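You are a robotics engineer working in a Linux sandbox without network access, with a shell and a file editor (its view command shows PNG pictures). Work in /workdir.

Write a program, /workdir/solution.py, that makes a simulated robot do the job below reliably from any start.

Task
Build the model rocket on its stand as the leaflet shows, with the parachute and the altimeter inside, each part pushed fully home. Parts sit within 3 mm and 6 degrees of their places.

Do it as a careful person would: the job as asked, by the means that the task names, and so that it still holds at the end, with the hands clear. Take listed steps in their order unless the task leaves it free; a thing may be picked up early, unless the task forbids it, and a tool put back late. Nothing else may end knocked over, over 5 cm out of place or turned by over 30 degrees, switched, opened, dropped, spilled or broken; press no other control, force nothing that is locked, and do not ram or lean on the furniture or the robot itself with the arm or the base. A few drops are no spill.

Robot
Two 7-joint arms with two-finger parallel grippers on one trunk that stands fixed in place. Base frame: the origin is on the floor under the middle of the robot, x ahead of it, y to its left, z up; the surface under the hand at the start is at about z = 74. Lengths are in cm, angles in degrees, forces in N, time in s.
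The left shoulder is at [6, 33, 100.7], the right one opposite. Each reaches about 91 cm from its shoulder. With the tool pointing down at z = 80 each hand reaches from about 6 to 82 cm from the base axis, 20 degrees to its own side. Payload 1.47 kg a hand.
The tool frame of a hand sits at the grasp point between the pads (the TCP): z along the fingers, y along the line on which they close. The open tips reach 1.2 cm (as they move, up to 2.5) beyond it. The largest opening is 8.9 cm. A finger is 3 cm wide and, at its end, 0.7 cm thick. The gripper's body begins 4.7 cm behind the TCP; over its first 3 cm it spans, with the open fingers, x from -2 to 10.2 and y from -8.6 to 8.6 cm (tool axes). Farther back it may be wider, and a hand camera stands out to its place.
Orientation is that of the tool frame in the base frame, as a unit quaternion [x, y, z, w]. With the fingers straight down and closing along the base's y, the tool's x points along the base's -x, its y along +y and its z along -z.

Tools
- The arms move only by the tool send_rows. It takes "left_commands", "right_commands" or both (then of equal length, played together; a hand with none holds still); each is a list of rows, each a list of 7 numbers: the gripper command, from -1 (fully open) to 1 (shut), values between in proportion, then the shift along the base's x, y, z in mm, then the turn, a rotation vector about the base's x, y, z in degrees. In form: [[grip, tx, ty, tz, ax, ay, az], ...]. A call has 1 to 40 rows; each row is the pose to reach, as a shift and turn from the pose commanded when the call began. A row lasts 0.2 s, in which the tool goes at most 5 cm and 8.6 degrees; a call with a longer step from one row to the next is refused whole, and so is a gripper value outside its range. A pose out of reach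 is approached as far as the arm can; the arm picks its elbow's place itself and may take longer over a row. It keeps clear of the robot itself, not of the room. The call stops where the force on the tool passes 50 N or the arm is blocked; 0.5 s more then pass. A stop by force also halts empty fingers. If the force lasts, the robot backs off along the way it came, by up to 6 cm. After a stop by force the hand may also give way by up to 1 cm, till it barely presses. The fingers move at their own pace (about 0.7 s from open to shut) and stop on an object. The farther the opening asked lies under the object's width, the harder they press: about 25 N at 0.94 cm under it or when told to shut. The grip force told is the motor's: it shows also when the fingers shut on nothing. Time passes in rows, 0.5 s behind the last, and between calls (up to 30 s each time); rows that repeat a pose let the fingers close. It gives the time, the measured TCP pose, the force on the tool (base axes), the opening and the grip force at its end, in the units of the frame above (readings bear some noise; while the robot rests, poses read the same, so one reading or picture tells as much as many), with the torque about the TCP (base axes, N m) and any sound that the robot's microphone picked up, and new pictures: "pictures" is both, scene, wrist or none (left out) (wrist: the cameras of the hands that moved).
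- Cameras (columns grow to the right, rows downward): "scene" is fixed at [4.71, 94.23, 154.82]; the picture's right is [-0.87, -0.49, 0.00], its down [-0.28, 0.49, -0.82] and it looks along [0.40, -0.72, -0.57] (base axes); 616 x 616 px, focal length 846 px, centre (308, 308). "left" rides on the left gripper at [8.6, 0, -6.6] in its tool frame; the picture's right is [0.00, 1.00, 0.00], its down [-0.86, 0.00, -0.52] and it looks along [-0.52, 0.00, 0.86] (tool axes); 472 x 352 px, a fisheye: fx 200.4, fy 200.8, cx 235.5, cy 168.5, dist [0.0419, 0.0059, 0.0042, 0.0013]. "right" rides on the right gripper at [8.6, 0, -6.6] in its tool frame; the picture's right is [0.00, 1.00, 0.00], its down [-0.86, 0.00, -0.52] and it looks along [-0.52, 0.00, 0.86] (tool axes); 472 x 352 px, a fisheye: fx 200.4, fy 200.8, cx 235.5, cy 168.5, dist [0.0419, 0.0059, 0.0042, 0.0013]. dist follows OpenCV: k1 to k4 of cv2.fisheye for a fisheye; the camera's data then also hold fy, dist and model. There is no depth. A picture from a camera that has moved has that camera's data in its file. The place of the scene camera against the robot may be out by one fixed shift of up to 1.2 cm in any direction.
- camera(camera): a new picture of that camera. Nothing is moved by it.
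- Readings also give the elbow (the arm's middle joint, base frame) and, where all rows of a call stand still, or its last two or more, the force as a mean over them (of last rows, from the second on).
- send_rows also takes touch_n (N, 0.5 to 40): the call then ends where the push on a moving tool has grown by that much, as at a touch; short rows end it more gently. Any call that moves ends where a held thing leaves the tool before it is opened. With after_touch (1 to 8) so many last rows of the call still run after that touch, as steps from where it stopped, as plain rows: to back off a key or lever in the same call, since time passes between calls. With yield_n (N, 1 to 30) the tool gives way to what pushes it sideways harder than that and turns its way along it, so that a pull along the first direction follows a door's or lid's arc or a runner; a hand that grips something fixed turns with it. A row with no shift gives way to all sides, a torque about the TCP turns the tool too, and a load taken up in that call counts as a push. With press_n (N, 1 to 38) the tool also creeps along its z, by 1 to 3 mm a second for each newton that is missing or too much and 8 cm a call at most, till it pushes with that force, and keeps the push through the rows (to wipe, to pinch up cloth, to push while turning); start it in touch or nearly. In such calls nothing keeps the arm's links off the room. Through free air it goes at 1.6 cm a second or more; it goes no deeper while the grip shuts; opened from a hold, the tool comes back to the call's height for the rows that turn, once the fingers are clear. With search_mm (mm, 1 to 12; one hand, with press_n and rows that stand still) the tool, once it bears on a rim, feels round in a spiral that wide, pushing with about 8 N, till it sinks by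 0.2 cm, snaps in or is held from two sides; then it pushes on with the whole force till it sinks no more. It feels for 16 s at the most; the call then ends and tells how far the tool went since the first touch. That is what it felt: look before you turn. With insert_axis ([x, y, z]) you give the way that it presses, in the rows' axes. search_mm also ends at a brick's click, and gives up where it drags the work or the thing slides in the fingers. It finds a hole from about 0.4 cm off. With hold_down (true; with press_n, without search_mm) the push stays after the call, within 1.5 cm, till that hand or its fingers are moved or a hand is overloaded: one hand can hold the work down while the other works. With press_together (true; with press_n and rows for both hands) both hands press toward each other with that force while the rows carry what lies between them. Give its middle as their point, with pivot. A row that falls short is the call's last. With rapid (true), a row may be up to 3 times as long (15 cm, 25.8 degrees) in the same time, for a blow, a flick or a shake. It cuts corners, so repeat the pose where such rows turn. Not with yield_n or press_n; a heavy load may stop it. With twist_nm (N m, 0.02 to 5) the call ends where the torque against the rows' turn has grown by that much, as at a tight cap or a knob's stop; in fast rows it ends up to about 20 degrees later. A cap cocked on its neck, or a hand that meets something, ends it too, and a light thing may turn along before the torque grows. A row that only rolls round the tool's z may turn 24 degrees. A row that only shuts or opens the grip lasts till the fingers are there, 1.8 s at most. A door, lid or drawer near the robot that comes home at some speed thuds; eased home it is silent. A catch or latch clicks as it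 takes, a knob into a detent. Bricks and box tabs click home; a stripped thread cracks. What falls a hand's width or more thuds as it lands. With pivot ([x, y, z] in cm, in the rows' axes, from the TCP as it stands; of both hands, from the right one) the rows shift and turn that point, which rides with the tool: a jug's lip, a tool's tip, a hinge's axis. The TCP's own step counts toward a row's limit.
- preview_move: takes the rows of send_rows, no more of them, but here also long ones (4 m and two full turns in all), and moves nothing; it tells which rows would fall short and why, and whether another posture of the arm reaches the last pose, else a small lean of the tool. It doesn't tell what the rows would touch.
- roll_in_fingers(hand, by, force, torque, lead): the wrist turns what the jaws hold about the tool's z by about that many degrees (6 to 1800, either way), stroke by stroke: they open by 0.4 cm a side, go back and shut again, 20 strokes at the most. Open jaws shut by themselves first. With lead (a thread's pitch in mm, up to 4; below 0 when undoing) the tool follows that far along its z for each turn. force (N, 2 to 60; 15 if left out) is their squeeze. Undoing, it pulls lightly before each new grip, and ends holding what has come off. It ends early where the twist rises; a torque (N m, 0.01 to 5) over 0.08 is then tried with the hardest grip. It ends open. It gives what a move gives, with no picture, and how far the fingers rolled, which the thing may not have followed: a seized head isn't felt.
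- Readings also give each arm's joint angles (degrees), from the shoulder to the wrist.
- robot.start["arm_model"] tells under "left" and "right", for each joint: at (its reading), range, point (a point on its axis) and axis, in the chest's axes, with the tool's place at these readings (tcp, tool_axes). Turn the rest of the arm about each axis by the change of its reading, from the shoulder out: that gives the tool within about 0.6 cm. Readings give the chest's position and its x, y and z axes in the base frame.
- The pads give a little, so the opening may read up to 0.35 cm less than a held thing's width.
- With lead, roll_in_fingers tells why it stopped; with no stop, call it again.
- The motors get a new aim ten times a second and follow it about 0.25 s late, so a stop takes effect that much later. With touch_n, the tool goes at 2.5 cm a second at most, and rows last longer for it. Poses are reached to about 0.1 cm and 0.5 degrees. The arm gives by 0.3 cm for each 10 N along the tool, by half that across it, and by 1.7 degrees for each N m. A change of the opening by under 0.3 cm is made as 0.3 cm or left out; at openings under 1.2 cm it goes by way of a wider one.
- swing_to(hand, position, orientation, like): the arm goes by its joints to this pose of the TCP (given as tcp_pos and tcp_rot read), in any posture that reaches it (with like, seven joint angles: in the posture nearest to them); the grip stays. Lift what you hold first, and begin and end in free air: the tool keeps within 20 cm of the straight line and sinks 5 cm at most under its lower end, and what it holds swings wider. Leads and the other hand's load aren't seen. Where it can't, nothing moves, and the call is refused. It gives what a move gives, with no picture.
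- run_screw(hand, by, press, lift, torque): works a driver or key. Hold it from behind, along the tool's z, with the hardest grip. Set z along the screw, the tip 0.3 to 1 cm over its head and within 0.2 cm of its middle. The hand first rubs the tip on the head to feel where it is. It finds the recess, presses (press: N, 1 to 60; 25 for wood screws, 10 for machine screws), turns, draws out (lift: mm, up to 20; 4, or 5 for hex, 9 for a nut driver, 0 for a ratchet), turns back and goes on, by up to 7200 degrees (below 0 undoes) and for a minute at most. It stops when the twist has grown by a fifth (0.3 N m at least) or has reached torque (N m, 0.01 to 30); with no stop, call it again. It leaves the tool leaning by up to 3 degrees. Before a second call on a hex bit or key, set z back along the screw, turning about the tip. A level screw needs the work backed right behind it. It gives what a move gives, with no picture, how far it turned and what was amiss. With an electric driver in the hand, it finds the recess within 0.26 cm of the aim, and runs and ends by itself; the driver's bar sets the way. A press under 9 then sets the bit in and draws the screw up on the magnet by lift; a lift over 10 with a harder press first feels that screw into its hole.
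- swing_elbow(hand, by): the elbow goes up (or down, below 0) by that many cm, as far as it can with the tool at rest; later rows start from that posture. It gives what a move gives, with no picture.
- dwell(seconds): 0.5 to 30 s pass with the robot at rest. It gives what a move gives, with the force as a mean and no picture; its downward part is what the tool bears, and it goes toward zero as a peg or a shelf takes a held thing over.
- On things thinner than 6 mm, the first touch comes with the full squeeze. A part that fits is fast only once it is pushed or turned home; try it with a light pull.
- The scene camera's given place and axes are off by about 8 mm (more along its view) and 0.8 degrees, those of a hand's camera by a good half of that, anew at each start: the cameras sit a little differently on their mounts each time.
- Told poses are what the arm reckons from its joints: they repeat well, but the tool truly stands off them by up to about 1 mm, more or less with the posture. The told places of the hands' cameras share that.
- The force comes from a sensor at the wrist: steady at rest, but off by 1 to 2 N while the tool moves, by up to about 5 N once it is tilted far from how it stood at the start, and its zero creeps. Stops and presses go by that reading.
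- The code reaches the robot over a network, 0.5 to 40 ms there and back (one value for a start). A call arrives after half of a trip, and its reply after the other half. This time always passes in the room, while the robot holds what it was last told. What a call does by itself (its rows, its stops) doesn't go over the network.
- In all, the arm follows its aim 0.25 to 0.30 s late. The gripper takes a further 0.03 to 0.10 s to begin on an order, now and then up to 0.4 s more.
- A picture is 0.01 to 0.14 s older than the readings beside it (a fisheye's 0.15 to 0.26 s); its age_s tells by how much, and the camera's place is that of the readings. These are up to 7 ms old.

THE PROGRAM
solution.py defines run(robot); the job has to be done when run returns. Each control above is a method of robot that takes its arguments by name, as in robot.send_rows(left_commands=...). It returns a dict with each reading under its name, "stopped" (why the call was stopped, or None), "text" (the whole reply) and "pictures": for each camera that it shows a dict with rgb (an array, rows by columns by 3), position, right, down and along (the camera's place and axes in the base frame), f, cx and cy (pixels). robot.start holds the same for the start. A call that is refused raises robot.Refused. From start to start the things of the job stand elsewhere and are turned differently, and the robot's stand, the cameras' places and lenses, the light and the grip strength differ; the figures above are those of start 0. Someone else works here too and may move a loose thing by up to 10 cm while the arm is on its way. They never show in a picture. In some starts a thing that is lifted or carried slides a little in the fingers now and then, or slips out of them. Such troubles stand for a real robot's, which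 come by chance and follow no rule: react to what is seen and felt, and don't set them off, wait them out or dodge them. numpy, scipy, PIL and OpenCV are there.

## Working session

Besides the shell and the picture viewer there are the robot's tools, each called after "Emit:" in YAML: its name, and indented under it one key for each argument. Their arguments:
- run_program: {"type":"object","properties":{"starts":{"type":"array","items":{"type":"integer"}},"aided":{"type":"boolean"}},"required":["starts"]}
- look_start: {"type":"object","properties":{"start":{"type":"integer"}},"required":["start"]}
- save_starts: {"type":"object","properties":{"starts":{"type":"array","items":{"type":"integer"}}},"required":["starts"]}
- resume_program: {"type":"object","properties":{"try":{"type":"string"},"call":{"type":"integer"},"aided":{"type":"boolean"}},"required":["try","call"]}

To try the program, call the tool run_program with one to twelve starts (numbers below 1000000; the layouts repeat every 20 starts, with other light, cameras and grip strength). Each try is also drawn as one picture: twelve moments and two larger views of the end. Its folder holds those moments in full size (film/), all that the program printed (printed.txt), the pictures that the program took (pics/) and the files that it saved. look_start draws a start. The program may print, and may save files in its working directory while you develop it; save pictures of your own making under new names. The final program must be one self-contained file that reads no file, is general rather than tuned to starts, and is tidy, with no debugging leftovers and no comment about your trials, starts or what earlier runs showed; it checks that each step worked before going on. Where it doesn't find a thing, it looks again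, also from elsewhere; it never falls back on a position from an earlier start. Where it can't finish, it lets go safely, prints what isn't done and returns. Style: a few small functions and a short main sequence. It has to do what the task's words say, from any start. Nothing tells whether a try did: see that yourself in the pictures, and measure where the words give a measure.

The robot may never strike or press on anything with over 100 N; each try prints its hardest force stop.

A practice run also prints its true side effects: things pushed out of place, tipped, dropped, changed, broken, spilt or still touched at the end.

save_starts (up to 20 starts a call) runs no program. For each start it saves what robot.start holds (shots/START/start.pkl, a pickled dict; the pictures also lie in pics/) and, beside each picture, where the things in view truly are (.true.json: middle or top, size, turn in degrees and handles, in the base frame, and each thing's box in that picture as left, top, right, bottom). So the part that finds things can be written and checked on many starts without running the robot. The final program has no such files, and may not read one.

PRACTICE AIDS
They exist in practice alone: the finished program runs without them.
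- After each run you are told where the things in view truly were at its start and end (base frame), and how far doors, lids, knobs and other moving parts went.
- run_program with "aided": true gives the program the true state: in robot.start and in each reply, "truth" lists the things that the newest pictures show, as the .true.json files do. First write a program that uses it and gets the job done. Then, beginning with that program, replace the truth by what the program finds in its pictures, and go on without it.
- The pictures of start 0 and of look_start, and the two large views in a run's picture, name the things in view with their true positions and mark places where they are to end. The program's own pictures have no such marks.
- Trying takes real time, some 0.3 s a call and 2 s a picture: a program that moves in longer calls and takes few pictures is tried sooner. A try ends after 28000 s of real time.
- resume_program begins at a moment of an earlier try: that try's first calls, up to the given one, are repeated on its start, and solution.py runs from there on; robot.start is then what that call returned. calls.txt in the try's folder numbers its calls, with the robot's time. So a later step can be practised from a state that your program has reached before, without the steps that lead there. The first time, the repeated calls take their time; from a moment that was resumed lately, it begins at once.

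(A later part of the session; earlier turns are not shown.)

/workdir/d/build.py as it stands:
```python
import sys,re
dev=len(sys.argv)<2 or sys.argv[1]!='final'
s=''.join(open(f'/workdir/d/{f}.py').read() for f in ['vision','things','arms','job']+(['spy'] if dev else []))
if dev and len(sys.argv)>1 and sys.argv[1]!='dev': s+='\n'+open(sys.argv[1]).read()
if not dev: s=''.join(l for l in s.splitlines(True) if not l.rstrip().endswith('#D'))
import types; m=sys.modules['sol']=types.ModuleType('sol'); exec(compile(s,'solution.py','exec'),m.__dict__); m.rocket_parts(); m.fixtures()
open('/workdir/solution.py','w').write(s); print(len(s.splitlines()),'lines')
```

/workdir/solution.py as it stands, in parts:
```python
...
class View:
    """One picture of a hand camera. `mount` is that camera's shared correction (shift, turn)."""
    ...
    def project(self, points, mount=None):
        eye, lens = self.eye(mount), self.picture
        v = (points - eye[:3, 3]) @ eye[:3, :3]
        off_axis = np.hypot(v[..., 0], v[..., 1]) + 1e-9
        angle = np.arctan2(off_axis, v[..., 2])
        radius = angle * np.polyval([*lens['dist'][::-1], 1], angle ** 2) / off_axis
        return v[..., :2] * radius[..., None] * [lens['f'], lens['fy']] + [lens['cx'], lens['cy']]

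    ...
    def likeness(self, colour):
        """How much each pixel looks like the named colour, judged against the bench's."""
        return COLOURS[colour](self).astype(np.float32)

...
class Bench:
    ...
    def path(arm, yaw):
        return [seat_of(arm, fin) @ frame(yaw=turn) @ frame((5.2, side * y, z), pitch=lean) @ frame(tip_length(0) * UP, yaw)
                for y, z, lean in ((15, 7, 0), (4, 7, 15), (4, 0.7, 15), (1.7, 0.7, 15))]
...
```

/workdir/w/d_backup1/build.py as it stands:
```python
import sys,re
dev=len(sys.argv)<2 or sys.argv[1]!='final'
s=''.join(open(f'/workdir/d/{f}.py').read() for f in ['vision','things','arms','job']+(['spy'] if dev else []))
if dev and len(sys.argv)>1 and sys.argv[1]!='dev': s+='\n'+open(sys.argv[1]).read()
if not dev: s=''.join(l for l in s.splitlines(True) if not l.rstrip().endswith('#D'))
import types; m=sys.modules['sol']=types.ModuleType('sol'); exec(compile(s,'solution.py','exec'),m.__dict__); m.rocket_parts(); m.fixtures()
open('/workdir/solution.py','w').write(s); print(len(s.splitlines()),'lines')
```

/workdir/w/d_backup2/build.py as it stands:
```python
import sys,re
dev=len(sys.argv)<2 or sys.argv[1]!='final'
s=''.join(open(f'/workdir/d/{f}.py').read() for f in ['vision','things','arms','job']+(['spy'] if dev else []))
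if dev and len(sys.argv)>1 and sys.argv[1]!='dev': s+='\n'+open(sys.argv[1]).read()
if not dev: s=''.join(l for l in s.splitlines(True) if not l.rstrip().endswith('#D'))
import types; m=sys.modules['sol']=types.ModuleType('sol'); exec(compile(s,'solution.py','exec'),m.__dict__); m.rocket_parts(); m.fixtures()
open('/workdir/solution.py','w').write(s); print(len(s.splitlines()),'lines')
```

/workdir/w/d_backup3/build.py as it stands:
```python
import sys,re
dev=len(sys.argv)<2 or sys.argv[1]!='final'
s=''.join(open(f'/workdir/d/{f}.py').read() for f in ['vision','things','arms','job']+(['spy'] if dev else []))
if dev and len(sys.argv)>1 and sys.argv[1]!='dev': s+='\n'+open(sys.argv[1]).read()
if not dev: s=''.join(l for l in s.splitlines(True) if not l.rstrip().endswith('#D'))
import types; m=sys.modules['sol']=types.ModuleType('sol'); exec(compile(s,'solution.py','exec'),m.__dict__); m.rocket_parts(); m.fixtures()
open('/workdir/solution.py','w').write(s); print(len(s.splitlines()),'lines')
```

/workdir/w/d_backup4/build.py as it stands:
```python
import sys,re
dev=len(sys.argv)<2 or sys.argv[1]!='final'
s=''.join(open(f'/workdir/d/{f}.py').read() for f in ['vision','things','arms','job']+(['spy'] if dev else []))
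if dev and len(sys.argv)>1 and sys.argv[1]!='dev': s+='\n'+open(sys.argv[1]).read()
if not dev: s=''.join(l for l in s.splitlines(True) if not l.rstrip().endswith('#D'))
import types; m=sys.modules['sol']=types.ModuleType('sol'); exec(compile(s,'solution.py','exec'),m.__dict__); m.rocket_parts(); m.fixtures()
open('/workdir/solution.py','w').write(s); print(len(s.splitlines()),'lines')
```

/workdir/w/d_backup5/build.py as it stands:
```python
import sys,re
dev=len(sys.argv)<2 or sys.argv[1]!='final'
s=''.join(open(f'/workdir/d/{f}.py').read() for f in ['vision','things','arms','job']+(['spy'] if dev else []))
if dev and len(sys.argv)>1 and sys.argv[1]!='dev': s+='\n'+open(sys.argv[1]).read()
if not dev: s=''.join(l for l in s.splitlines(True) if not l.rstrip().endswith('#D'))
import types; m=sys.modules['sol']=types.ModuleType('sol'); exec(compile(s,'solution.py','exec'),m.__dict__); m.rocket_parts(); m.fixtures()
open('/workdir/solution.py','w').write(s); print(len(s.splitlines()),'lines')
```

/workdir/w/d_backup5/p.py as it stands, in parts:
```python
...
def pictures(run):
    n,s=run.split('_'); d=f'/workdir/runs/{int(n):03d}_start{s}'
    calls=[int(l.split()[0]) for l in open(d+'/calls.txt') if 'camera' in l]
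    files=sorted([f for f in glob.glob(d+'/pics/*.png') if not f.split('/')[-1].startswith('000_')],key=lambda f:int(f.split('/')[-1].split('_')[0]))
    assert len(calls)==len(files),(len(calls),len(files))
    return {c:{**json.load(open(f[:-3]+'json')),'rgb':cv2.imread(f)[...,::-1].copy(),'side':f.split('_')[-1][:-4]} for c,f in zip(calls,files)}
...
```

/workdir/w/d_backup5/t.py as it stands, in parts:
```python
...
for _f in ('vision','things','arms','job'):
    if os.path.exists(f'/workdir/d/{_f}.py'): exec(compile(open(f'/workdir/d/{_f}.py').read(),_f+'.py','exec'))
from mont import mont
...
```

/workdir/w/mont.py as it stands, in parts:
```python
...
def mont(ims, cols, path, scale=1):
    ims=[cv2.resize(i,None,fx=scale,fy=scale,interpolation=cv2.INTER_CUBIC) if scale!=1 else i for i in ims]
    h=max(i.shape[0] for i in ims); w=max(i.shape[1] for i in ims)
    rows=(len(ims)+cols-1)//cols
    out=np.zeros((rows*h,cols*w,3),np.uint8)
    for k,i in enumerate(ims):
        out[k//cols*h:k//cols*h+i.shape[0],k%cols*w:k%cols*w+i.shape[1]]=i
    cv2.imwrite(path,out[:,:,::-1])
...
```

```bash
cd /workdir; python3 d/build.py final; grep -n "#D\|note(\|SPY\|truth\|open(\|traceback\|enough" solution.py; awk 'length>140{print FILENAME": "FNR": "length}' solution.py; python3 -m pyflakes solution.py 2>&1 | head; sed -n 1,330p solution.py
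```

```text
1175 lines
python3.13: No module named pyflakes
"""Builds the model rocket: three fins, body tube, parachute, coupler, altimeter, clear tube, nose.

Lengths are in cm, angles in degrees, forces in N. Poses are 4x4 matrices in the base frame.
Everything is found with the two hand cameras, by fitting the parts' outlines to the pictures.
"""
from collections import Counter
from contextlib import suppress
from dataclasses import dataclass
from functools import lru_cache
from itertools import islice

import cv2
import numpy as np
from numpy.linalg import inv, norm
from scipy.ndimage import gaussian_filter1d, map_coordinates
from scipy.optimize import least_squares
from scipy.spatial import ConvexHull
from scipy.spatial.transform import Rotation

BENCH = 74.0
UP = np.array([0.0, 0.0, 1.0])
X, Y, Z, ROLL, PITCH, YAW = range(6)


# ---------------------------------------------------------------- geometry

def wrap(angle):
    return (angle + 180) % 360 - 180


def heading(yaw):
    return np.array([np.cos(np.radians(yaw)), np.sin(np.radians(yaw)), 0.0])


def frame(at=(0, 0, 0), yaw=0.0, pitch=0.0, roll=0.0):
    pose = np.eye(4)
    pose[:3, :3] = Rotation.from_euler('ZYX', [yaw, pitch, roll], degrees=True).as_matrix()
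    pose[:3, 3] = at
    return pose


def raised(pose, by):
    return frame(by * UP) @ pose


def nudge(pose, step):
    """The pose after a shift and turn (six numbers) along its own axes."""
    change = frame(step[:3])
    change[:3, :3] = Rotation.from_rotvec(step[3:], degrees=True).as_matrix()
    return pose @ change


def placed(pose, points):
    return np.asarray(points, float) @ pose[:3, :3].T + pose[:3, 3]


def yaw_of(pose):
    return np.degrees(np.arctan2(-pose[0, 1], pose[1, 1]))


def turn_between(a, b):
    return Rotation.from_matrix(b[:3, :3] @ a[:3, :3].T).as_rotvec(degrees=True)


def level(pose):
    """The pose's own axes of shift and turn that keep it level."""
    upward = abs(pose[2, :3]).argmax()
    return [axis for axis in (X, Y, Z) if axis != upward] + [ROLL + upward]


def apart(a, b):
    """Horizontal distance."""
    return norm((np.asarray(a) - b)[..., :2], axis=-1)


def grid(middle, radius, heights=(0,)):
    """Spots on and over the bench, all round the middle."""
    ticks = np.arange(-radius, radius, 0.7)
    return np.array([(middle[0] + x, middle[1] + y, BENCH + z) for x in ticks for y in ticks for z in heights])


def turned(*profile, sides=48):
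    """Corner points of a body of revolution, from (radius, height) pairs."""
    ring = np.array([heading(a) for a in np.arange(sides) * 360 / sides])
    return np.concatenate([radius * ring + height * UP for radius, height in profile])


def plate(corners, thickness):
    """Corner points of an upright plate, from (x, z) pairs."""
    return np.array([(x, y, z) for x, z in corners for y in (-thickness / 2, thickness / 2)])


# ---------------------------------------------------------------- vision

def ramp(value, zero, one):
    return np.clip((value - zero) / (one - zero), 0, 1)


def sample(image, pixels):
    return map_coordinates(image, [pixels[..., 1], pixels[..., 0]], np.float32, order=1, mode='nearest')


class View:
    """One picture of a hand camera. `mount` is that camera's shared correction (shift, turn)."""

    def __init__(self, picture, mount):
        self.picture, self.mount = picture, mount
        axes = np.array([picture['right'], picture['down'], picture['along']]).T
        self.told = frame(picture['position'])
        self.told[:3, :3] = Rotation.from_matrix(axes).as_matrix()
        self.rgb = picture['rgb']
        log = np.log(cv2.GaussianBlur(self.rgb.astype(np.float32), (0, 0), 0.8) + 8)
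        black = (log.max(2) < np.median(log) - 0.8) & (np.ptp(log, axis=2) < 0.35)
        self.seen = (~black).astype(np.uint8)
        below = np.mgrid[-20:21, -20:21, :1].reshape(3, -1).T + [*self.told[:2, 3], BENCH]
        pixels = self.project(below)
        pixels = pixels[self.shows(pixels)]
        bench = np.stack([sample(log[..., k], pixels) for k in range(3)], 1)
        tint = bench - bench[:, 1:2]
        alike = norm(tint[::5, None] - tint, axis=2) < 0.03
        log -= np.median(bench[alike[alike.sum(1).argmax()]], axis=0).astype(np.float32)
        self.warm, self.blue = log[..., 0] - log[..., 1], log[..., 2] - log[..., 1]
        self.light, self.vivid = log.mean(2), np.hypot(self.warm, self.blue)

    def eye(self, mount=None):
        return nudge(self.told, self.mount if mount is None else mount)

    def project(self, points, mount=None):
        eye, lens = self.eye(mount), self.picture
        v = (points - eye[:3, 3]) @ eye[:3, :3]
        off_axis = np.hypot(v[..., 0], v[..., 1]) + 1e-9
        angle = np.arctan2(off_axis, v[..., 2])
        radius = angle * np.polyval([*lens['dist'][::-1], 1], angle ** 2) / off_axis
        return v[..., :2] * radius[..., None] * [lens['f'], lens['fy']] + [lens['cx'], lens['cy']]

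    def inside(self, pixels):
        rows, columns = self.seen.shape
        radius = norm(pixels - [columns / 2, rows / 2], axis=-1)
        return (radius < columns / 2 - 12) & (pixels[..., 1] > 3) & (pixels[..., 1] < rows - 4)

    def shows(self, pixels):
        return self.inside(pixels) & (sample(self.seen, pixels) > 0.5)

    @lru_cache(maxsize=64)
    def likeness(self, colour):
        """How much each pixel looks like the named colour, judged against the bench's."""
        return COLOURS[colour](self).astype(np.float32)

    def hue(self, middle, width):
        return ramp(abs(wrap(np.degrees(np.arctan2(self.blue, self.warm)) - middle)), width + 8, width - 8)


COLOURS = {
    'red': lambda v: v.hue(-2, 18) * ramp(v.warm, 0.35, 0.8),
    'orange': lambda v: v.hue(-36, 24) * ramp(v.warm, 0.38, 0.62),
    'wood': lambda v: v.hue(-50, 20) * ramp(v.vivid, 0.12, 0.3) * ramp(v.warm, 0.6, 0.45),
    'lit wood': lambda v: 1.3 * v.likeness('wood') * np.exp(v.light),
    'blue': lambda v: v.hue(125, 28) * ramp(v.vivid, 0.25, 0.6),
    'green': lambda v: v.hue(-140, 25) * ramp(v.vivid, 0.15, 0.4),
    'by green': lambda v: cv2.dilate(v.likeness('green'), np.ones((25, 25))),
    'capped green': lambda v: np.maximum(v.likeness('green'), ramp(v.light, -0.3, -0.5) * v.likeness('by green')),
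    'grey': lambda v: ramp(v.vivid, 0.32, 0.15),
    'white': lambda v: ramp(v.warm, 0.025, 0.06) * ramp(v.vivid, 0.35, 0.2),
    'clear': lambda v: ramp(v.warm, -0.025, -0.06) * ramp(v.vivid, 0.35, 0.2),
    'tinted': lambda v: 1.5 * v.light - 12 * np.hypot(v.warm + 0.15, v.blue - 0.05),
    'bench': lambda v: ramp(v.vivid, 0.07, 0.04) * ramp(v.light, 0.3, 0.2),
    'dark': lambda v: -2 * v.light,
}


class Piece:
    """A convex piece of a thing: its corner points, and the colour inside its outline."""

    def __init__(self, colour, corners):
        self.colour, self.corners = colour, corners
        self.faces = ConvexHull(corners, qhull_options='QJ').equations

    def hides(self, points, eye):
        toward = (eye - points) / norm(eye - points, axis=1, keepdims=True)
        probes = points[:, None] + toward[:, None] * np.array([[0.25], [0.7], [2.0]])
        return ((probes @ self.faces[:, :3].T + self.faces[:, 3]).max(2) < -0.05).any(1)

    def silhouette(self, view, pose):
        """Points round the outline (in the thing's frame), their pixels and outward normals."""
        rays = placed(pose, self.corners) - view.eye()[:3, 3]
        rays = Rotation.align_vectors([UP], [rays.mean(0)])[0].apply(rays)
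        flat = rays[:, :2] / np.maximum(rays[:, 2:], 0.5) * view.picture['f']
        hull = cv2.convexHull(flat.astype(np.float32), returnPoints=False).ravel()
        hull = np.append(hull, hull[0])
        along = np.append(0, np.cumsum(norm(np.diff(flat[hull], axis=0), axis=1)))
        stops = np.linspace(0, along[-1], int(np.clip(along[-1] / 1.5, 12, 110)), endpoint=False)
        points, ahead = (np.stack([np.interp(s, along, self.corners[hull, k]) for k in range(3)], 1)
                         for s in (stops, stops + 0.1))
        pixels = view.project(placed(pose, points))
        normals = (view.project(placed(pose, ahead)) - pixels)[:, ::-1] * [1, -1]
        normals /= norm(normals, axis=1, keepdims=True) + 1e-9
        return points, pixels, normals * np.sign(np.sum((pixels - pixels.mean(0)) * normals))


def outlines(view, pieces, pose):
    """Piece by piece, the stretches of outline that the view can show."""
    eye = placed(inv(pose), view.eye()[:3, 3])
    shapes = {piece: piece.silhouette(view, pose) for piece in pieces}
    for piece, (points, pixels, normals) in shapes.items():
        keep = view.inside(pixels)
        for other, (_, rim, outward) in shapes.items():
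            if other is not piece and other.colour == piece.colour:
                keep &= ((pixels[:, None] - rim) * outward).sum(2).max(1) > -0.2
            elif other is not piece:
                keep &= ~other.hides(points, eye)
        yield piece.colour, points[keep], pixels[keep], normals[keep]


def edges(view, pieces, pose, reach):
    """For each outline point, the best edge within `reach` pixels across it, and whether there is one."""
    found = []
    steps = np.arange(-reach - 2.5, reach + 2.6, 0.5)
    for colour, points, pixels, normals in outlines(view, pieces, pose):
        scan = pixels[:, None] + steps[:, None] * normals[:, None]
        rgb = np.stack([sample(view.rgb[..., k], scan) for k in range(3)], -1)
        slope = gaussian_filter1d(gaussian_filter1d(rgb, 1.6, axis=1, order=1), 0.7, axis=0)
        slope = 2 * norm(slope, axis=2)
        like = sample(view.likeness(colour), scan)
        here = slope[:, 4:-4]
        worth = here / (here + 8) * ramp(like[:, :-8] - like[:, 8:], 0.1, 0.6)
        worth *= (here >= slope[:, 3:-5]) & (here > slope[:, 5:-3])
        best = (worth * (1 - 0.5 * (steps[4:-4] / (reach + 0.5)) ** 2)).argmax(1)
        row = np.arange(len(best))
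        a, b, c = (slope[row, best + k] for k in (3, 4, 5))
        shift = steps[best + 4] + np.clip(0.25 * (a - c) / (a - 2 * b + c - 1e-6), -0.25, 0.25)
        found.append((points, pixels + shift[:, None] * normals, normals, worth[row, best] > 0.15))
    return [np.concatenate(column) for column in zip(*found)]


def fit(views, pieces, pose, free, reaches=(6, 3, 2), calibrate=False):
    """Moves `pose` along its `free` axes till the outlines lie on edges; also gives the share that does.

    With `calibrate`, the camera's mount is corrected along with it.
    """
    for reach in reaches:
        matches = [edges(view, pieces, pose, reach) for view in views]

        def moved(x):
            step = np.zeros(6)
            step[free] = x[:len(free)]
            return nudge(pose, step)

        def misses(x):
            mount = x[-6:] if calibrate else None
            return np.concatenate([((view.project(placed(moved(x), points[ok]), mount) - pixels[ok]) * normals[ok]).sum(1)
                                   for view, (points, pixels, normals, ok) in zip(views, matches)] + [0.3 * x])

        start = np.append(np.zeros(len(free)), views[0].mount if calibrate else [])
        result = least_squares(misses, start, loss='cauchy', f_scale=reach / 5, max_nfev=25)
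        pose = moved(result.x)
        if calibrate:
            views[0].mount[:] = result.x[-6:]
    count = sum(len(match[0]) for match in matches)
    return pose, np.sum(abs(result.fun[:-len(start)]) < 1) / max(count, 12)


def unexplained(view, colour, others):
    """The colour's likeness, but not where other things are known to show it."""
    likeness = np.clip(view.likeness(colour), 0, 1)
    for other in others:
        for piece in other.pieces:
            pixels = view.project(placed(other.pose, piece.corners))
            if piece.colour == colour and view.inside(pixels).any():
                cv2.fillConvexPoly(likeness, cv2.convexHull(pixels.round().astype(np.int32)), 0)
    return likeness


def votes(views, maps, probes, weights):
    """For each row of probe points, the weighted sum of the maps there, as a mean over the views that show it."""
    total, count = 0, 0.3
    for view, likeness in zip(views, maps):
        pixels = view.project(probes)
        shown = view.shows(pixels[:, weights > 0]).mean(1) > 0.3
        total, count = total + shown * (sample(likeness, pixels) @ weights), count + shown
    return total / count


def guesses(views, thing, spots, attitudes, others):
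    """Poses in which the thing's colour fills its shape and stops at its border, each with its vote, the best first."""
    for other in others:
        spots = spots[other.distance(spots + 0.5 * UP) > 0.3]
    maps = [unexplained(view, thing.colour or thing.pieces[0].colour, others) for view in views]
    blobs = [cv2.dilate(cv2.blur(likeness, (7, 7)), np.ones((15, 15))) - cv2.blur(likeness, (61, 61)) for likeness in maps]
    spots = spots[np.argsort(-votes(views, blobs, spots[:, None] + UP, np.ones(1)))[:max(1200, 40000 // len(attitudes))]]
    arms = (thing.corners - thing.middle)[::1 + len(thing.corners) // 15]
    probes = thing.middle + np.concatenate([0.45 * arms, 0.8 * arms, arms + 1.2 * arms / (abs(arms).max(0) + 1e-9)])
    weights = np.repeat([0.5, 0.5, -0.7], len(arms)) / len(arms)
    scores = np.array([votes(views, maps, spots[:, None] + placed(a, probes), weights) for a in attitudes])
    while scores.size and scores.max() > 0.15:
        turn, spot = np.unravel_index(scores.argmax(), scores.shape)
        yield frame(spots[spot]) @ attitudes[turn], scores[turn, spot]
        alike = [norm(turn_between(attitudes[turn], a)) < 50 for a in attitudes]
        scores[np.ix_(alike, norm(spots - spots[spot], axis=1) < 3)] = 0


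def locate(views, thing, spots, others, fallen=False, rough=None):
    """The pose of the thing at one of the spots, or None. If it may have fallen, it may lie or lean any way."""
    best, best_score = None, 0
    found = list(islice(guesses(views, thing, spots, thing.attitudes(fallen), others), 10 if fallen else 4))
    for guess, vote in found + ([] if rough is None else [(rough, 0.4)]):
        pose, share = fit(views, thing.pieces, guess, level(guess), (14, 7, 3, 2))
        if fallen:
            leaning, its_share = fit(views, thing.pieces, pose, list(range(6)), (12, 8, 5, 3, 2))
            if 0.85 * its_share > share or guess[2, 3] > BENCH + 0.1 + thing.underside(guess):
                pose, share = leaning, 0.85 * its_share
        strayed = apart(spots, placed(pose, thing.middle)).min() > 0.7 or pose[2, 3] - thing.underside(pose) < BENCH - 0.8
        if share > (0.3 if rough is None else 0.38) and share * vote ** 0.3 > best_score and not strayed:
            best, best_score = pose, share * vote ** 0.3
    return best


def upended(thing, pose):
    return pose @ frame(thing.middle, roll=180) @ frame(-thing.middle)


def wrong_way_round(views, thing, pose):
    """For a thing whose ends differ: whether more of its outlines lie on edges when it is turned end for end."""
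    def support(pose):
        pose, share = fit(views, thing.pieces, pose, [X, Y, Z], (5, 3, 2))
        return (share - 0.25) * sum(len(points) for view in views for _, points, _, _ in outlines(view, thing.pieces, pose))
    return UPSIDE_DOWN in thing.tilts and support(upended(thing, pose)) > support(pose)


# ---------------------------------------------------------------- the things
```

```bash
cd /workdir; cp solution.py w/final_d.py
```

```text
(no output)
```

Emit:
run_program:
  starts: [312,313,314,315,316,317]

```text
start 312: the program ran to its end; ended at 774 s after 487 calls; force stops 0; side effects: none; picture: runs/060_start312/film.png
truly, at the start (base frame, cm): rocket fin middle [26.3, 24.2, 77.3], turned 36.0 degrees; rocket fin middle [28.9, 20.5, 77.3], turned 36.0 degrees; rocket fin middle [31.5, 16.9, 77.3], turned 36.0 degrees; white body tube middle [50.6, -11.4, 78.5], turned -65.0 degrees; packed parachute middle [31.5, -12.9, 76.4], turned 175.0 degrees; blue coupler middle [29.3, -34.4, 75.7], turned -173.0 degrees; rocket altimeter middle [51.6, 8.6, 75.7], turned 127.0 degrees; clear payload tube middle [33.7, 0.1, 76.8], turned -51.0 degrees; red nose cone middle [42.2, 13.7, 77.8], turned -2.0 degrees; folded teal t-shirt middle [38.8, 49.8, 77.1], turned -89.0 degrees; folded teal t-shirt middle [39.1, 50.2, 75.0], turned -91.0 degrees; rocket tail middle [43.1, -1.0, 79.0], turned -90.0 degrees; fin holder middle [28.8, 20.5, 74.9], turned -54.0 degrees; rocket leaflet middle [71.7, 5.6, 87.3], turned -87.0 degrees
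truly, at the end (base frame, cm): rocket fin middle [40.4, 3.2, 78.2], turned 119.0 degrees; rocket fin middle [40.3, -5.1, 78.2], turned -121.0 degrees; rocket fin middle [47.6, -1.0, 78.2], turned -1.0 degrees; white body tube middle [42.8, -1.0, 85.3], turned -45.0 degrees; blue coupler middle [42.7, -1.1, 90.3], turned -112.0 degrees; rocket altimeter middle [42.7, -1.1, 92.7], turned 112.0 degrees; clear payload tube middle [42.7, -1.1, 93.8], turned -32.0 degrees; red nose cone middle [42.6, -1.1, 99.2], turned -15.0 degrees; folded teal t-shirt middle [38.8, 49.8, 77.1], turned -89.0 degrees; folded teal t-shirt middle [39.1, 50.2, 75.0], turned -91.0 degrees
The rocket is built.

start 313: the program ran to its end; ended at 991 s after 606 calls; force stops 0; side effects: none; picture: runs/060_start313/film.png
truly, at the start (base frame, cm): rocket fin middle [39.0, 13.2, 77.3], turned 11.0 degrees; rocket fin middle [39.9, 8.8, 77.3], turned 11.0 degrees; rocket fin middle [40.8, 4.4, 77.3], turned 11.0 degrees; white body tube middle [64.1, 4.5, 78.5], turned 19.0 degrees; packed parachute middle [41.2, -12.0, 76.4], turned 4.0 degrees; blue coupler middle [47.0, -29.6, 75.7], turned -48.0 degrees; rocket altimeter middle [46.0, -2.2, 75.7], turned 84.0 degrees; clear payload tube middle [53.5, -19.0, 76.8], turned 65.0 degrees; red nose cone middle [61.9, -7.5, 77.8], turned 91.0 degrees; rocket tail middle [48.1, -11.0, 79.0], turned -90.0 degrees; fin holder middle [39.8, 8.8, 74.9], turned -79.0 degrees; folded teal t-shirt middle [43.8, 39.8, 77.1], turned -89.0 degrees; rocket leaflet middle [81.1, -13.0, 87.3], turned -91.0 degrees
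truly, at the end (base frame, cm): rocket fin middle [52.6, -10.9, 78.2], turned 0.0 degrees; rocket fin middle [45.4, -15.1, 78.2], turned -120.0 degrees; rocket fin middle [45.3, -6.8, 78.2], turned 120.0 degrees; white body tube middle [47.8, -10.9, 85.3], turned -5.0 degrees; packed parachute middle [47.6, -11.1, 85.2], turned -31.0 degrees; blue coupler middle [47.7, -10.9, 90.3], turned -32.0 degrees; rocket altimeter middle [47.7, -10.9, 92.7], turned 169.0 degrees; clear payload tube middle [47.7, -10.9, 93.8], turned 24.0 degrees; red nose cone middle [47.6, -10.9, 99.2], turned 77.0 degrees; folded teal t-shirt middle [43.8, 39.8, 77.1], turned -89.0 degrees; folded teal t-shirt middle [44.1, 40.2, 75.0], turned -91.0 degrees
Trouble: the parachute slipped out of the fingers
The rocket is built.

start 314: the program ran to its end; ended at 920 s after 580 calls; force stops 0; side effects: none; picture: runs/060_start314/film.png
truly, at the start (base frame, cm): rocket fin middle [45.3, 26.9, 77.3], turned -2.0 degrees; rocket fin middle [45.2, 22.4, 77.3], turned -2.0 degrees; rocket fin middle [45.1, 17.9, 77.3], turned -2.0 degrees; white body tube middle [41.5, -0.8, 78.5], turned -45.0 degrees; packed parachute middle [56.0, 10.6, 76.4], turned 149.0 degrees; blue coupler middle [47.9, -15.8, 75.7], turned 133.0 degrees; rocket altimeter middle [68.6, -13.1, 75.7], turned 27.0 degrees; clear payload tube middle [61.9, -4.8, 76.8], turned -19.0 degrees; red nose cone middle [55.7, -15.3, 77.8], turned 56.0 degrees; fin holder middle [45.1, 22.4, 74.9], turned -92.0 degrees; rocket tail middle [53.1, -1.0, 79.0], turned -90.0 degrees; folded teal t-shirt middle [48.8, 49.8, 77.1], turned -89.0 degrees; folded teal t-shirt middle [49.1, 50.2, 75.0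], turned -91.0 degrees
truly, at the end (base frame, cm): rocket fin middle [57.6, -1.0, 78.2], turned -1.0 degrees; rocket fin middle [50.3, -5.1, 78.2], turned -121.0 degrees; rocket fin middle [50.4, 3.2, 78.2], turned 119.0 degrees; white body tube middle [52.7, -1.0, 85.3], turned -57.0 degrees; blue coupler middle [52.7, -1.1, 90.3], turned 127.0 degrees; rocket altimeter middle [52.8, -1.1, 92.7], turned 48.0 degrees; clear payload tube middle [52.7, -1.1, 93.8], turned -2.0 degrees; red nose cone middle [52.7, -1.2, 99.2], turned 67.0 degrees; folded teal t-shirt middle [48.8, 49.8, 77.1], turned -89.0 degrees; folded teal t-shirt middle [49.1, 50.2, 75.0], turned -91.0 degrees; fin holder middle [45.1, 22.7, 74.9], turned -91.0 degrees
Trouble: the clear tube is not where it was
Trouble: the altimeter is not where it was
The rocket is built.

start 315: the program ran to its end; ended at 756 s after 492 calls; force stops 0; side effects: none; picture: runs/060_start315/film.png
truly, at the start (base frame, cm): rocket fin middle [42.5, 18.8, 77.3], turned 28.0 degrees; rocket fin middle [44.6, 14.9, 77.3], turned 28.0 degrees; rocket fin middle [46.7, 10.9, 77.3], turned 28.0 degrees; white body tube middle [58.0, 4.0, 78.5], turned -40.0 degrees; packed parachute middle [46.8, -29.9, 76.4], turned -77.0 degrees; blue coupler middle [49.9, -9.3, 75.7], turned 53.0 degrees; rocket altimeter middle [45.8, -17.7, 75.7], turned -128.0 degrees; clear payload tube middle [33.3, -6.0, 76.8], turned 114.0 degrees; red nose cone middle [42.0, 32.1, 77.8], turned -146.0 degrees; fin holder middle [44.5, 14.8, 74.9], turned -62.0 degrees; rocket tail middle [48.1, -1.0, 79.0], turned -90.0 degrees; folded teal t-shirt middle [43.8, 49.8, 77.1], turned -89.0 degrees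; rocket leaflet middle [74.2, -2.7, 87.3], turned -91.0 degrees; folded teal t-shirt middle [44.1, 50.2, 75.0], turned -91.0 degrees
truly, at the end (base frame, cm): rocket fin middle [52.6, -1.0, 78.2], turned 1.0 degrees; rocket fin middle [45.4, -5.3, 78.2], turned -119.0 degrees; rocket fin middle [45.3, 3.1, 78.2], turned 121.0 degrees; white body tube middle [47.8, -1.0, 85.3], turned -101.0 degrees; blue coupler middle [47.8, -1.0, 90.3], turned 8.0 degrees; rocket altimeter middle [47.8, -1.0, 92.7], turned -116.0 degrees; clear payload tube middle [47.8, -1.0, 93.8], turned 110.0 degrees; red nose cone middle [47.7, -1.0, 99.2], turned -178.0 degrees; folded teal t-shirt middle [43.8, 49.8, 77.1], turned -89.0 degrees; folded teal t-shirt middle [44.1, 50.2, 75.0], turned -91.0 degrees
The rocket is built.

start 316: the program ran to its end; ended at 909 s after 567 calls; force stops 0; side effects: none; picture: runs/060_start316/film.png
truly, at the start (base frame, cm): rocket fin middle [34.3, 16.8, 77.3], turned 29.0 degrees; rocket fin middle [36.5, 12.8, 77.3], turned 29.0 degrees; rocket fin middle [38.6, 8.9, 77.3], turned 29.0 degrees; white body tube middle [34.4, -3.1, 78.5], turned 17.0 degrees; packed parachute middle [42.6, -22.7, 76.4], turned 116.0 degrees; blue coupler middle [36.5, -31.9, 75.7], turned 92.0 degrees; rocket altimeter middle [53.9, -3.0, 75.7], turned 22.0 degrees; clear payload tube middle [55.7, -12.4, 76.8], turned 66.0 degrees; red nose cone middle [65.0, 11.7, 77.8], turned -87.0 degrees; rocket tail middle [48.1, -11.0, 79.0], turned -90.0 degrees; fin holder middle [36.4, 12.8, 74.9], turned -61.0 degrees; folded teal t-shirt middle [43.8, 39.8, 77.1], turned -89.0 degrees
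truly, at the end (base frame, cm): rocket fin middle [52.6, -11.1, 78.2], turned -1.0 degrees; rocket fin middle [45.5, -6.7, 78.2], turned 119.0 degrees; rocket fin middle [45.3, -15.1, 78.2], turned -121.0 degrees; white body tube middle [47.7, -11.0, 85.3], turned 27.0 degrees; blue coupler middle [47.7, -11.0, 90.3], turned 125.0 degrees; rocket altimeter middle [47.7, -11.1, 92.7], turned 25.0 degrees; clear payload tube middle [47.7, -11.0, 93.8], turned 72.0 degrees; red nose cone middle [47.7, -10.9, 99.2], turned -110.0 degrees; folded teal t-shirt middle [43.8, 39.8, 77.1], turned -89.0 degrees; folded teal t-shirt middle [44.1, 40.2, 75.0], turned -91.0 degrees
Trouble: the parachute is not where it was
The rocket is built.

start 317: the program ran to its end; ended at 776 s after 491 calls; force stops 0; side effects: none; picture: runs/060_start317/film.png
truly, at the start (base frame, cm): rocket fin middle [34.7, 5.4, 77.3], turned -10.0 degrees; rocket fin middle [33.9, 1.0, 77.3], turned -10.0 degrees; rocket fin middle [33.1, -3.4, 77.3], turned -10.0 degrees; white body tube middle [39.7, -28.0, 78.5], turned -123.0 degrees; packed parachute middle [50.4, -12.1, 76.4], turned 15.0 degrees; blue coupler middle [24.0, -34.2, 75.7], turned -44.0 degrees; rocket altimeter middle [46.6, -37.2, 75.7], turned -115.0 degrees; clear payload tube middle [51.0, -25.6, 76.8], turned -146.0 degrees; red nose cone middle [56.4, -4.0, 77.8], turned -165.0 degrees; rocket tail middle [43.1, -16.0, 79.0], turned -90.0 degrees; fin holder middle [33.8, 1.0, 74.9], turned -100.0 degrees; folded teal t-shirt middle [38.8, 34.8, 77.1], turned -89.0 degrees; folded teal t-shirt middle [39.1, 35.2, 75.0], turned -91.0 degrees; rocket leaflet middle [74.7, -22.4, 87.3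], turned -89.0 degrees
truly, at the end (base frame, cm): rocket fin middle [40.6, -20.3, 78.2], turned -118.0 degrees; rocket fin middle [40.1, -12.0, 78.2], turned 124.0 degrees; rocket fin middle [47.6, -15.7, 78.2], turned 4.0 degrees; white body tube middle [42.8, -16.0, 85.3], turned -97.0 degrees; packed parachute middle [43.0, -16.2, 85.2], turned -7.0 degrees; blue coupler middle [42.7, -16.0, 90.3], turned -8.0 degrees; rocket altimeter middle [42.7, -16.0, 92.7], turned -83.0 degrees; clear payload tube middle [42.7, -16.1, 93.8], turned -128.0 degrees; red nose cone middle [42.7, -16.1, 99.2], turned -177.0 degrees; folded teal t-shirt middle [38.8, 34.8, 77.1], turned -89.0 degrees; folded teal t-shirt middle [39.1, 35.2, 75.0], turned -91.0 degrees; rocket tail middle [43.1, -16.0, 79.0], turned -86.0 degrees
The rocket is built.
```

Emit:
run_program:
  starts: [318,319,320,321,322,323]

```text
start 318: the program ran to its end; ended at 780 s after 489 calls; force stops 0; side effects: none; picture: runs/061_start318/film.png
truly, at the start (base frame, cm): rocket fin middle [32.8, 20.5, 77.3], turned 13.0 degrees; rocket fin middle [33.9, 16.1, 77.3], turned 13.0 degrees; rocket fin middle [34.9, 11.7, 77.3], turned 13.0 degrees; white body tube middle [47.5, -11.2, 78.5], turned -38.0 degrees; packed parachute middle [46.8, -20.8, 76.4], turned -13.0 degrees; blue coupler middle [60.6, -4.6, 75.7], turned -53.0 degrees; rocket altimeter middle [60.3, -15.2, 75.7], turned -103.0 degrees; clear payload tube middle [29.7, -11.5, 76.8], turned 103.0 degrees; red nose cone middle [57.1, 25.7, 77.8], turned 165.0 degrees; fin holder middle [33.8, 16.1, 74.9], turned -77.0 degrees; rocket tail middle [48.1, -1.0, 79.0], turned -90.0 degrees; folded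 teal t-shirt middle [43.8, 49.8, 77.1], turned -89.0 degrees; rocket leaflet middle [79.3, 9.9, 87.3], turned -91.0 degrees
truly, at the end (base frame, cm): rocket fin middle [52.6, -0.8, 78.2], turned 2.0 degrees; rocket fin middle [45.4, -5.2, 78.2], turned -118.0 degrees; rocket fin middle [45.2, 3.1, 78.2], turned 122.0 degrees; white body tube middle [47.7, -1.0, 85.3], turned -8.0 degrees; blue coupler middle [47.7, -1.0, 90.3], turned -53.0 degrees; rocket altimeter middle [47.6, -1.0, 92.7], turned -85.0 degrees; clear payload tube middle [47.6, -1.1, 93.8], turned 129.0 degrees; red nose cone middle [47.6, -1.1, 99.2], turned 140.0 degrees; folded teal t-shirt middle [43.8, 49.8, 77.1], turned -89.0 degrees; folded teal t-shirt middle [44.1, 50.2, 75.0], turned -91.0 degrees
The rocket is built.

start 319: the program ran to its end; ended at 974 s after 609 calls; force stops 0; side effects: none; picture: runs/061_start319/film.png
truly, at the start (base frame, cm): rocket fin middle [46.8, 27.3, 77.3], turned -3.0 degrees; rocket fin middle [46.6, 22.8, 77.3], turned -3.0 degrees; rocket fin middle [46.3, 18.3, 77.3], turned -3.0 degrees; white body tube middle [57.4, -33.1, 78.5], turned -27.0 degrees; packed parachute middle [59.7, 7.9, 76.4], turned -15.0 degrees; blue coupler middle [35.3, -18.8, 75.7], turned 68.0 degrees; rocket altimeter middle [46.1, 6.9, 75.7], turned -18.0 degrees; clear payload tube middle [57.6, -16.1, 76.8], turned 170.0 degrees; red nose cone middle [49.8, -14.5, 77.8], turned 7.0 degrees; rocket tail middle [53.1, -1.0, 79.0], turned -90.0 degrees; fin holder middle [46.5, 22.8, 74.9], turned -93.0 degrees; rocket leaflet middle [84.3, -11.9, 87.3], turned -92.0 degrees
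truly, at the end (base frame, cm): rocket fin middle [57.7, -1.0, 78.2], turned 1.0 degrees; rocket fin middle [50.4, -5.3, 78.2], turned -119.0 degrees; rocket fin middle [50.3, 3.1, 78.2], turned 121.0 degrees; white body tube middle [52.8, -1.1, 85.3], turned 6.0 degrees; blue coupler middle [52.9, -1.1, 90.3], turned 86.0 degrees; rocket altimeter middle [52.8, -1.1, 92.7], turned -15.0 degrees; clear payload tube middle [52.9, -1.2, 93.8], turned -178.0 degrees; red nose cone middle [52.9, -1.2, 99.2], turned 18.0 degrees; folded teal t-shirt middle [48.8, 49.8, 77.1], turned -89.0 degrees; folded teal t-shirt middle [49.1, 50.2, 75.0], turned -91.0 degrees; fin holder middle [46.5, 23.0, 74.9], turned -92.0 degrees
Trouble: the parachute is not where it was
The rocket is built.

start 320: the program ran to its end; ended at 917 s after 559 calls; force stops 0; side effects: none; picture: runs/061_start320/film.png
truly, at the start (base frame, cm): rocket fin middle [54.6, 33.2, 77.3], turned -1.0 degrees; rocket fin middle [54.5, 28.7, 77.3], turned -1.0 degrees; rocket fin middle [54.5, 24.2, 77.3], turned -1.0 degrees; white body tube middle [64.9, 8.5, 78.5], turned 90.0 degrees; packed parachute middle [57.6, -4.2, 76.4], turned -96.0 degrees; blue coupler middle [41.5, -1.3, 75.7], turned 0.0 degrees; rocket altimeter middle [59.5, 11.6, 75.7], turned 178.0 degrees; clear payload tube middle [53.8, -16.8, 76.8], turned -74.0 degrees; red nose cone middle [47.5, 15.8, 77.8], turned -16.0 degrees; rocket tail middle [53.1, 4.0, 79.0], turned -90.0 degrees; fin holder middle [54.4, 28.7, 74.9], turned -91.0 degrees
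truly, at the end (base frame, cm): rocket fin middle [57.6, 4.0, 78.2], turned 0.0 degrees; rocket fin middle [50.3, -0.1, 78.2], turned -120.0 degrees; rocket fin middle [50.3, 8.2, 78.2], turned 120.0 degrees; white body tube middle [52.7, 4.0, 85.3], turned 82.0 degrees; blue coupler middle [52.7, 3.9, 90.3], turned 19.0 degrees; rocket altimeter middle [52.6, 3.9, 92.7], turned 160.0 degrees; clear payload tube middle [52.7, 3.9, 93.8], turned -56.0 degrees; red nose cone middle [52.7, 3.8, 99.2], turned -41.0 degrees; folded teal t-shirt middle [48.8, 54.8, 77.1], turned -89.0 degrees; folded teal t-shirt middle [49.1, 55.2, 75.0], turned -91.0 degrees; fin holder middle [54.4, 28.7, 74.9], turned -91.0 degrees
Trouble: the altimeter is not where it was
The rocket is built.

start 321: the program ran to its end; ended at 1192 s after 717 calls; force stops 0; side effects: none; picture: runs/061_start321/film.png
truly, at the start (base frame, cm): rocket fin middle [45.3, 26.0, 77.3], turned 32.0 degrees; rocket fin middle [47.7, 22.2, 77.3], turned 32.0 degrees; rocket fin middle [50.0, 18.4, 77.3], turned 32.0 degrees; white body tube middle [53.4, -11.0, 78.5], turned 125.0 degrees; packed parachute middle [31.2, -14.7, 76.4], turned 115.0 degrees; blue coupler middle [43.2, -6.1, 75.7], turned 55.0 degrees; rocket altimeter middle [58.7, 22.2, 75.7], turned 157.0 degrees; clear payload tube middle [64.8, -19.7, 76.8], turned -107.0 degrees; red nose cone middle [57.1, 5.5, 77.8], turned -6.0 degrees; rocket tail middle [43.1, 4.0, 79.0], turned -90.0 degrees; fin holder middle [47.6, 22.1, 74.9], turned -58.0 degrees; folded teal t-shirt middle [38.8, 54.8, 77.1], turned -89.0 degrees
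truly, at the end (base frame, cm): rocket fin middle [47.6, 3.8, 78.2], turned -4.0 degrees; rocket fin middle [40.4, 8.2, 78.2], turned 119.0 degrees; rocket fin middle [40.3, -0.2, 78.2], turned -121.0 degrees; white body tube middle [42.8, 4.0, 85.3], turned 148.0 degrees; blue coupler middle [42.8, 3.9, 90.3], turned 60.0 degrees; rocket altimeter middle [42.8, 3.9, 92.7], turned -53.0 degrees; clear payload tube middle [42.8, 3.9, 93.8], turned -66.0 degrees; red nose cone middle [42.7, 3.8, 99.2], turned -16.0 degrees; folded teal t-shirt middle [38.8, 54.8, 77.1], turned -89.0 degrees; folded teal t-shirt middle [39.1, 55.2, 75.0], turned -91.0 degrees
Trouble: the coupler is not where it was
Trouble: the fin 2 slipped out of the fingers
Trouble: the altimeter slipped out of the fingers
Trouble: there was no room to take the altimeter
The rocket is built.

start 322: the program ran to its end; ended at 975 s after 583 calls; force stops 0; side effects: none; picture: runs/061_start322/film.png
truly, at the start (base frame, cm): rocket fin middle [40.3, 19.7, 77.3], turned 3.0 degrees; rocket fin middle [40.5, 15.2, 77.3], turned 3.0 degrees; rocket fin middle [40.8, 10.7, 77.3], turned 3.0 degrees; white body tube middle [53.8, 17.0, 78.5], turned 5.0 degrees; packed parachute middle [23.7, -2.2, 76.4], turned 126.0 degrees; blue coupler middle [55.0, -11.3, 75.7], turned -21.0 degrees; rocket altimeter middle [45.4, 27.3, 75.7], turned -119.0 degrees; clear payload tube middle [55.9, 7.3, 76.8], turned 168.0 degrees; red nose cone middle [29.2, 21.5, 77.8], turned -5.0 degrees; rocket tail middle [43.1, -1.0, 79.0], turned -90.0 degrees; folded teal t-shirt middle [38.8, 49.8, 77.1], turned -89.0 degrees; folded teal t-shirt middle [39.1, 50.2, 75.0], turned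 -91.0 degrees; fin holder middle [40.4, 15.2, 74.9], turned -87.0 degrees; rocket leaflet middle [74.0, 0.8, 87.3], turned -95.0 degrees
truly, at the end (base frame, cm): rocket fin middle [47.6, -0.9, 78.2], turned 1.0 degrees; rocket fin middle [40.4, -5.2, 78.2], turned -119.0 degrees; rocket fin middle [40.3, 3.2, 78.2], turned 121.0 degrees; white body tube middle [42.7, -1.0, 85.3], turned -21.0 degrees; blue coupler middle [42.7, -1.0, 90.3], turned -17.0 degrees; rocket altimeter middle [42.7, -1.0, 92.7], turned -177.0 degrees; clear payload tube middle [42.6, -1.0, 93.8], turned 167.0 degrees; red nose cone middle [42.6, -1.0, 99.2], turned -54.0 degrees; folded teal t-shirt middle [38.8, 49.8, 77.1], turned -89.0 degrees; folded teal t-shirt middle [39.1, 50.2, 75.0], turned -91.0 degrees
Trouble: the altimeter is not where it was
Trouble: the fingers met something at the altimeter
The rocket is built.

start 323: the program ran to its end; ended at 876 s after 534 calls; force stops 0; side effects: none; picture: runs/061_start323/film.png
truly, at the start (base frame, cm): rocket fin middle [35.1, 16.4, 77.3], turned 9.0 degrees; rocket fin middle [35.8, 12.0, 77.3], turned 9.0 degrees; rocket fin middle [36.6, 7.6, 77.3], turned 9.0 degrees; white body tube middle [43.3, -23.3, 78.5], turned 64.0 degrees; packed parachute middle [32.5, -7.3, 76.4], turned -129.0 degrees; blue coupler middle [55.9, -20.2, 75.7], turned -139.0 degrees; rocket altimeter middle [61.1, -12.0, 75.7], turned 79.0 degrees; clear payload tube middle [32.9, -17.8, 76.8], turned -108.0 degrees; red nose cone middle [59.6, 6.6, 77.8], turned 18.0 degrees; rocket tail middle [48.1, -11.0, 79.0], turned -90.0 degrees; fin holder middle [35.7, 12.0, 74.9], turned -81.0 degrees; folded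 teal t-shirt middle [43.8, 39.8, 77.1], turned -89.0 degrees; folded teal t-shirt middle [44.1, 40.2, 75.0], turned -91.0 degrees; rocket leaflet middle [77.6, -13.2, 87.3], turned -91.0 degrees
truly, at the end (base frame, cm): rocket fin middle [52.6, -11.0, 78.2], turned 0.0 degrees; rocket fin middle [45.3, -15.2, 78.2], turned -120.0 degrees; rocket fin middle [45.3, -6.9, 78.2], turned 120.0 degrees; white body tube middle [47.8, -11.1, 85.3], turned 66.0 degrees; blue coupler middle [47.7, -11.1, 90.3], turned -128.0 degrees; rocket altimeter middle [47.7, -11.0, 92.7], turned 90.0 degrees; clear payload tube middle [47.7, -11.1, 93.8], turned -90.0 degrees; red nose cone middle [47.7, -11.0, 99.2], turned 4.0 degrees; folded teal t-shirt middle [43.8, 39.8, 77.1], turned -89.0 degrees; folded teal t-shirt middle [44.1, 40.2, 75.0], turned -91.0 degrees
Trouble: the body tube slipped out of the fingers
The rocket is built.
```

```bash
cd /workdir; cat d/p.py; ls runs/061_start322 runs/061_start322/film; ls runs/061_start322/pics | head; ls runs/061_start322/pics | wc -l; cat w/mont.py
```

```text
# usage: p.py run_start scale cols crop|full call,call,...
import sys,glob,cv2,json,numpy as np
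def pictures(run):
    n,s=run.split('_'); d=f'/workdir/runs/{int(n):03d}_start{s}'
    calls=[int(l.split()[0]) for l in open(d+'/calls.txt') if 'camera' in l]
    files=sorted([f for f in glob.glob(d+'/pics/*.png') if not f.split('/')[-1].startswith('000_')],key=lambda f:int(f.split('/')[-1].split('_')[0]))
    assert len(calls)==len(files),(len(calls),len(files))
    return {c:{**json.load(open(f[:-3]+'json')),'rgb':cv2.imread(f)[...,::-1].copy(),'side':f.split('_')[-1][:-4]} for c,f in zip(calls,files)}
if __name__=='__main__':
    sys.path.insert(0,'/workdir/w')
    from mont import mont
    P=pictures(sys.argv[1]); ims=[]
    for c in sys.argv[5].split(','):
        im=P[int(c)]['rgb']
        if sys.argv[4]=='crop': im=im[60:290,126:346]
        im=cv2.resize(np.ascontiguousarray(im),None,fx=float(sys.argv[2]),fy=float(sys.argv[2]),interpolation=cv2.INTER_CUBIC); cv2.putText(im,c,(5,15),0,0.5,(255,255,0),1); ims.append(im)
    mont(ims,int(sys.argv[3]),'/workdir/w/m.png')
runs/061_start322:
calls.txt
film
film.png
pics
printed.txt
solution.py

runs/061_start322/film:
00_0s.png
01_37s.png
02_76s.png
03_114s.png
04_168s.png
05_241s.png
06_334s.png
07_461s.png
08_633s.png
09_745s.png
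10_876s.png
11_975s.png
000_left.json
000_left.png
000_right.json
000_right.png
000_scene.json
000_scene.png
009_left.json
009_left.png
013_left.json
013_left.png
196
import pickle, sys, numpy as np, cv2
def mont(ims, cols, path, scale=1):
    ims=[cv2.resize(i,None,fx=scale,fy=scale,interpolation=cv2.INTER_CUBIC) if scale!=1 else i for i in ims]
    h=max(i.shape[0] for i in ims); w=max(i.shape[1] for i in ims)
    rows=(len(ims)+cols-1)//cols
    out=np.zeros((rows*h,cols*w,3),np.uint8)
    for k,i in enumerate(ims):
        out[k//cols*h:k//cols*h+i.shape[0],k%cols*w:k%cols*w+i.shape[1]]=i
    cv2.imwrite(path,out[:,:,::-1])
if __name__=='__main__':
    L=pickle.load(open(sys.argv[1],'rb'))
    a,b=int(sys.argv[2]),int(sys.argv[3])
    ims=[]
    for e in L[a:b]:
        im=np.ascontiguousarray(e['pic']['rgb']); cv2.putText(im,e['tag'],(5,15),0,0.5,(255,255,0),1); ims.append(im)
    mont(ims,int(sys.argv[4]),'/workdir/w/m.png',float(sys.argv[5]))
```

```bash
cd /workdir; cat > d/chk.py <<'E'
# usage: chk.py run_start:x,y ...  the look into the body tube, and the last scene
import sys,glob,cv2,numpy as np
sys.path[:0]=['/workdir/d','/workdir/w','/workdir']
from p import pictures
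from mont import mont
import solution as S
ims=[]
for a in sys.argv[1:]:
    r,xy=a.split(':'); x,y=map(float,xy.split(','))
    best=None
    for c,p in pictures(r).items():
        if np.hypot(p['position'][0]-x,p['position'][1]-y)<2.5:
            v=S.View(p,np.zeros(6)); u=v.project(np.array([[x,y,88.0]]))[0].round().astype(int)
            o=v.likeness('orange')[max(u[1]-15,0):u[1]+15,u[0]-15:u[0]+15].sum()
            if best is None or o>best[0]: best=(o,c,np.pad(p['rgb'],((80,80),(80,80),(0,0)))[u[1]:u[1]+160,u[0]:u[0]+160])
    im=cv2.resize(best[2],(240,240)); cv2.putText(im,f'{r} c{best[1]}',(3,14),0,0.5,(255,255,0),1); ims.append(im)
    n,s=r.split('_'); f=sorted(glob.glob(f'/workdir/runs/{int(n):03d}_start{s}/film/11*.png'))[0]
    ims.append(cv2.resize(cv2.imread(f)[...,::-1],(240,240),interpolation=cv2.INTER_AREA))
mont(ims,6,'/workdir/w/m.png')
E
python3 d/chk.py 60_312:42.7,-1 60_313:47.7,-11 60_314:52.7,-1 60_315:47.7,-1 60_316:47.7,-11 60_317:42.7,-16 61_318:47.7,-1 61_319:52.7,-1 61_320:52.7,4 61_321:42.7,4 61_322:42.7,-1 61_323:47.7,-11
```

```text
(no output)
```

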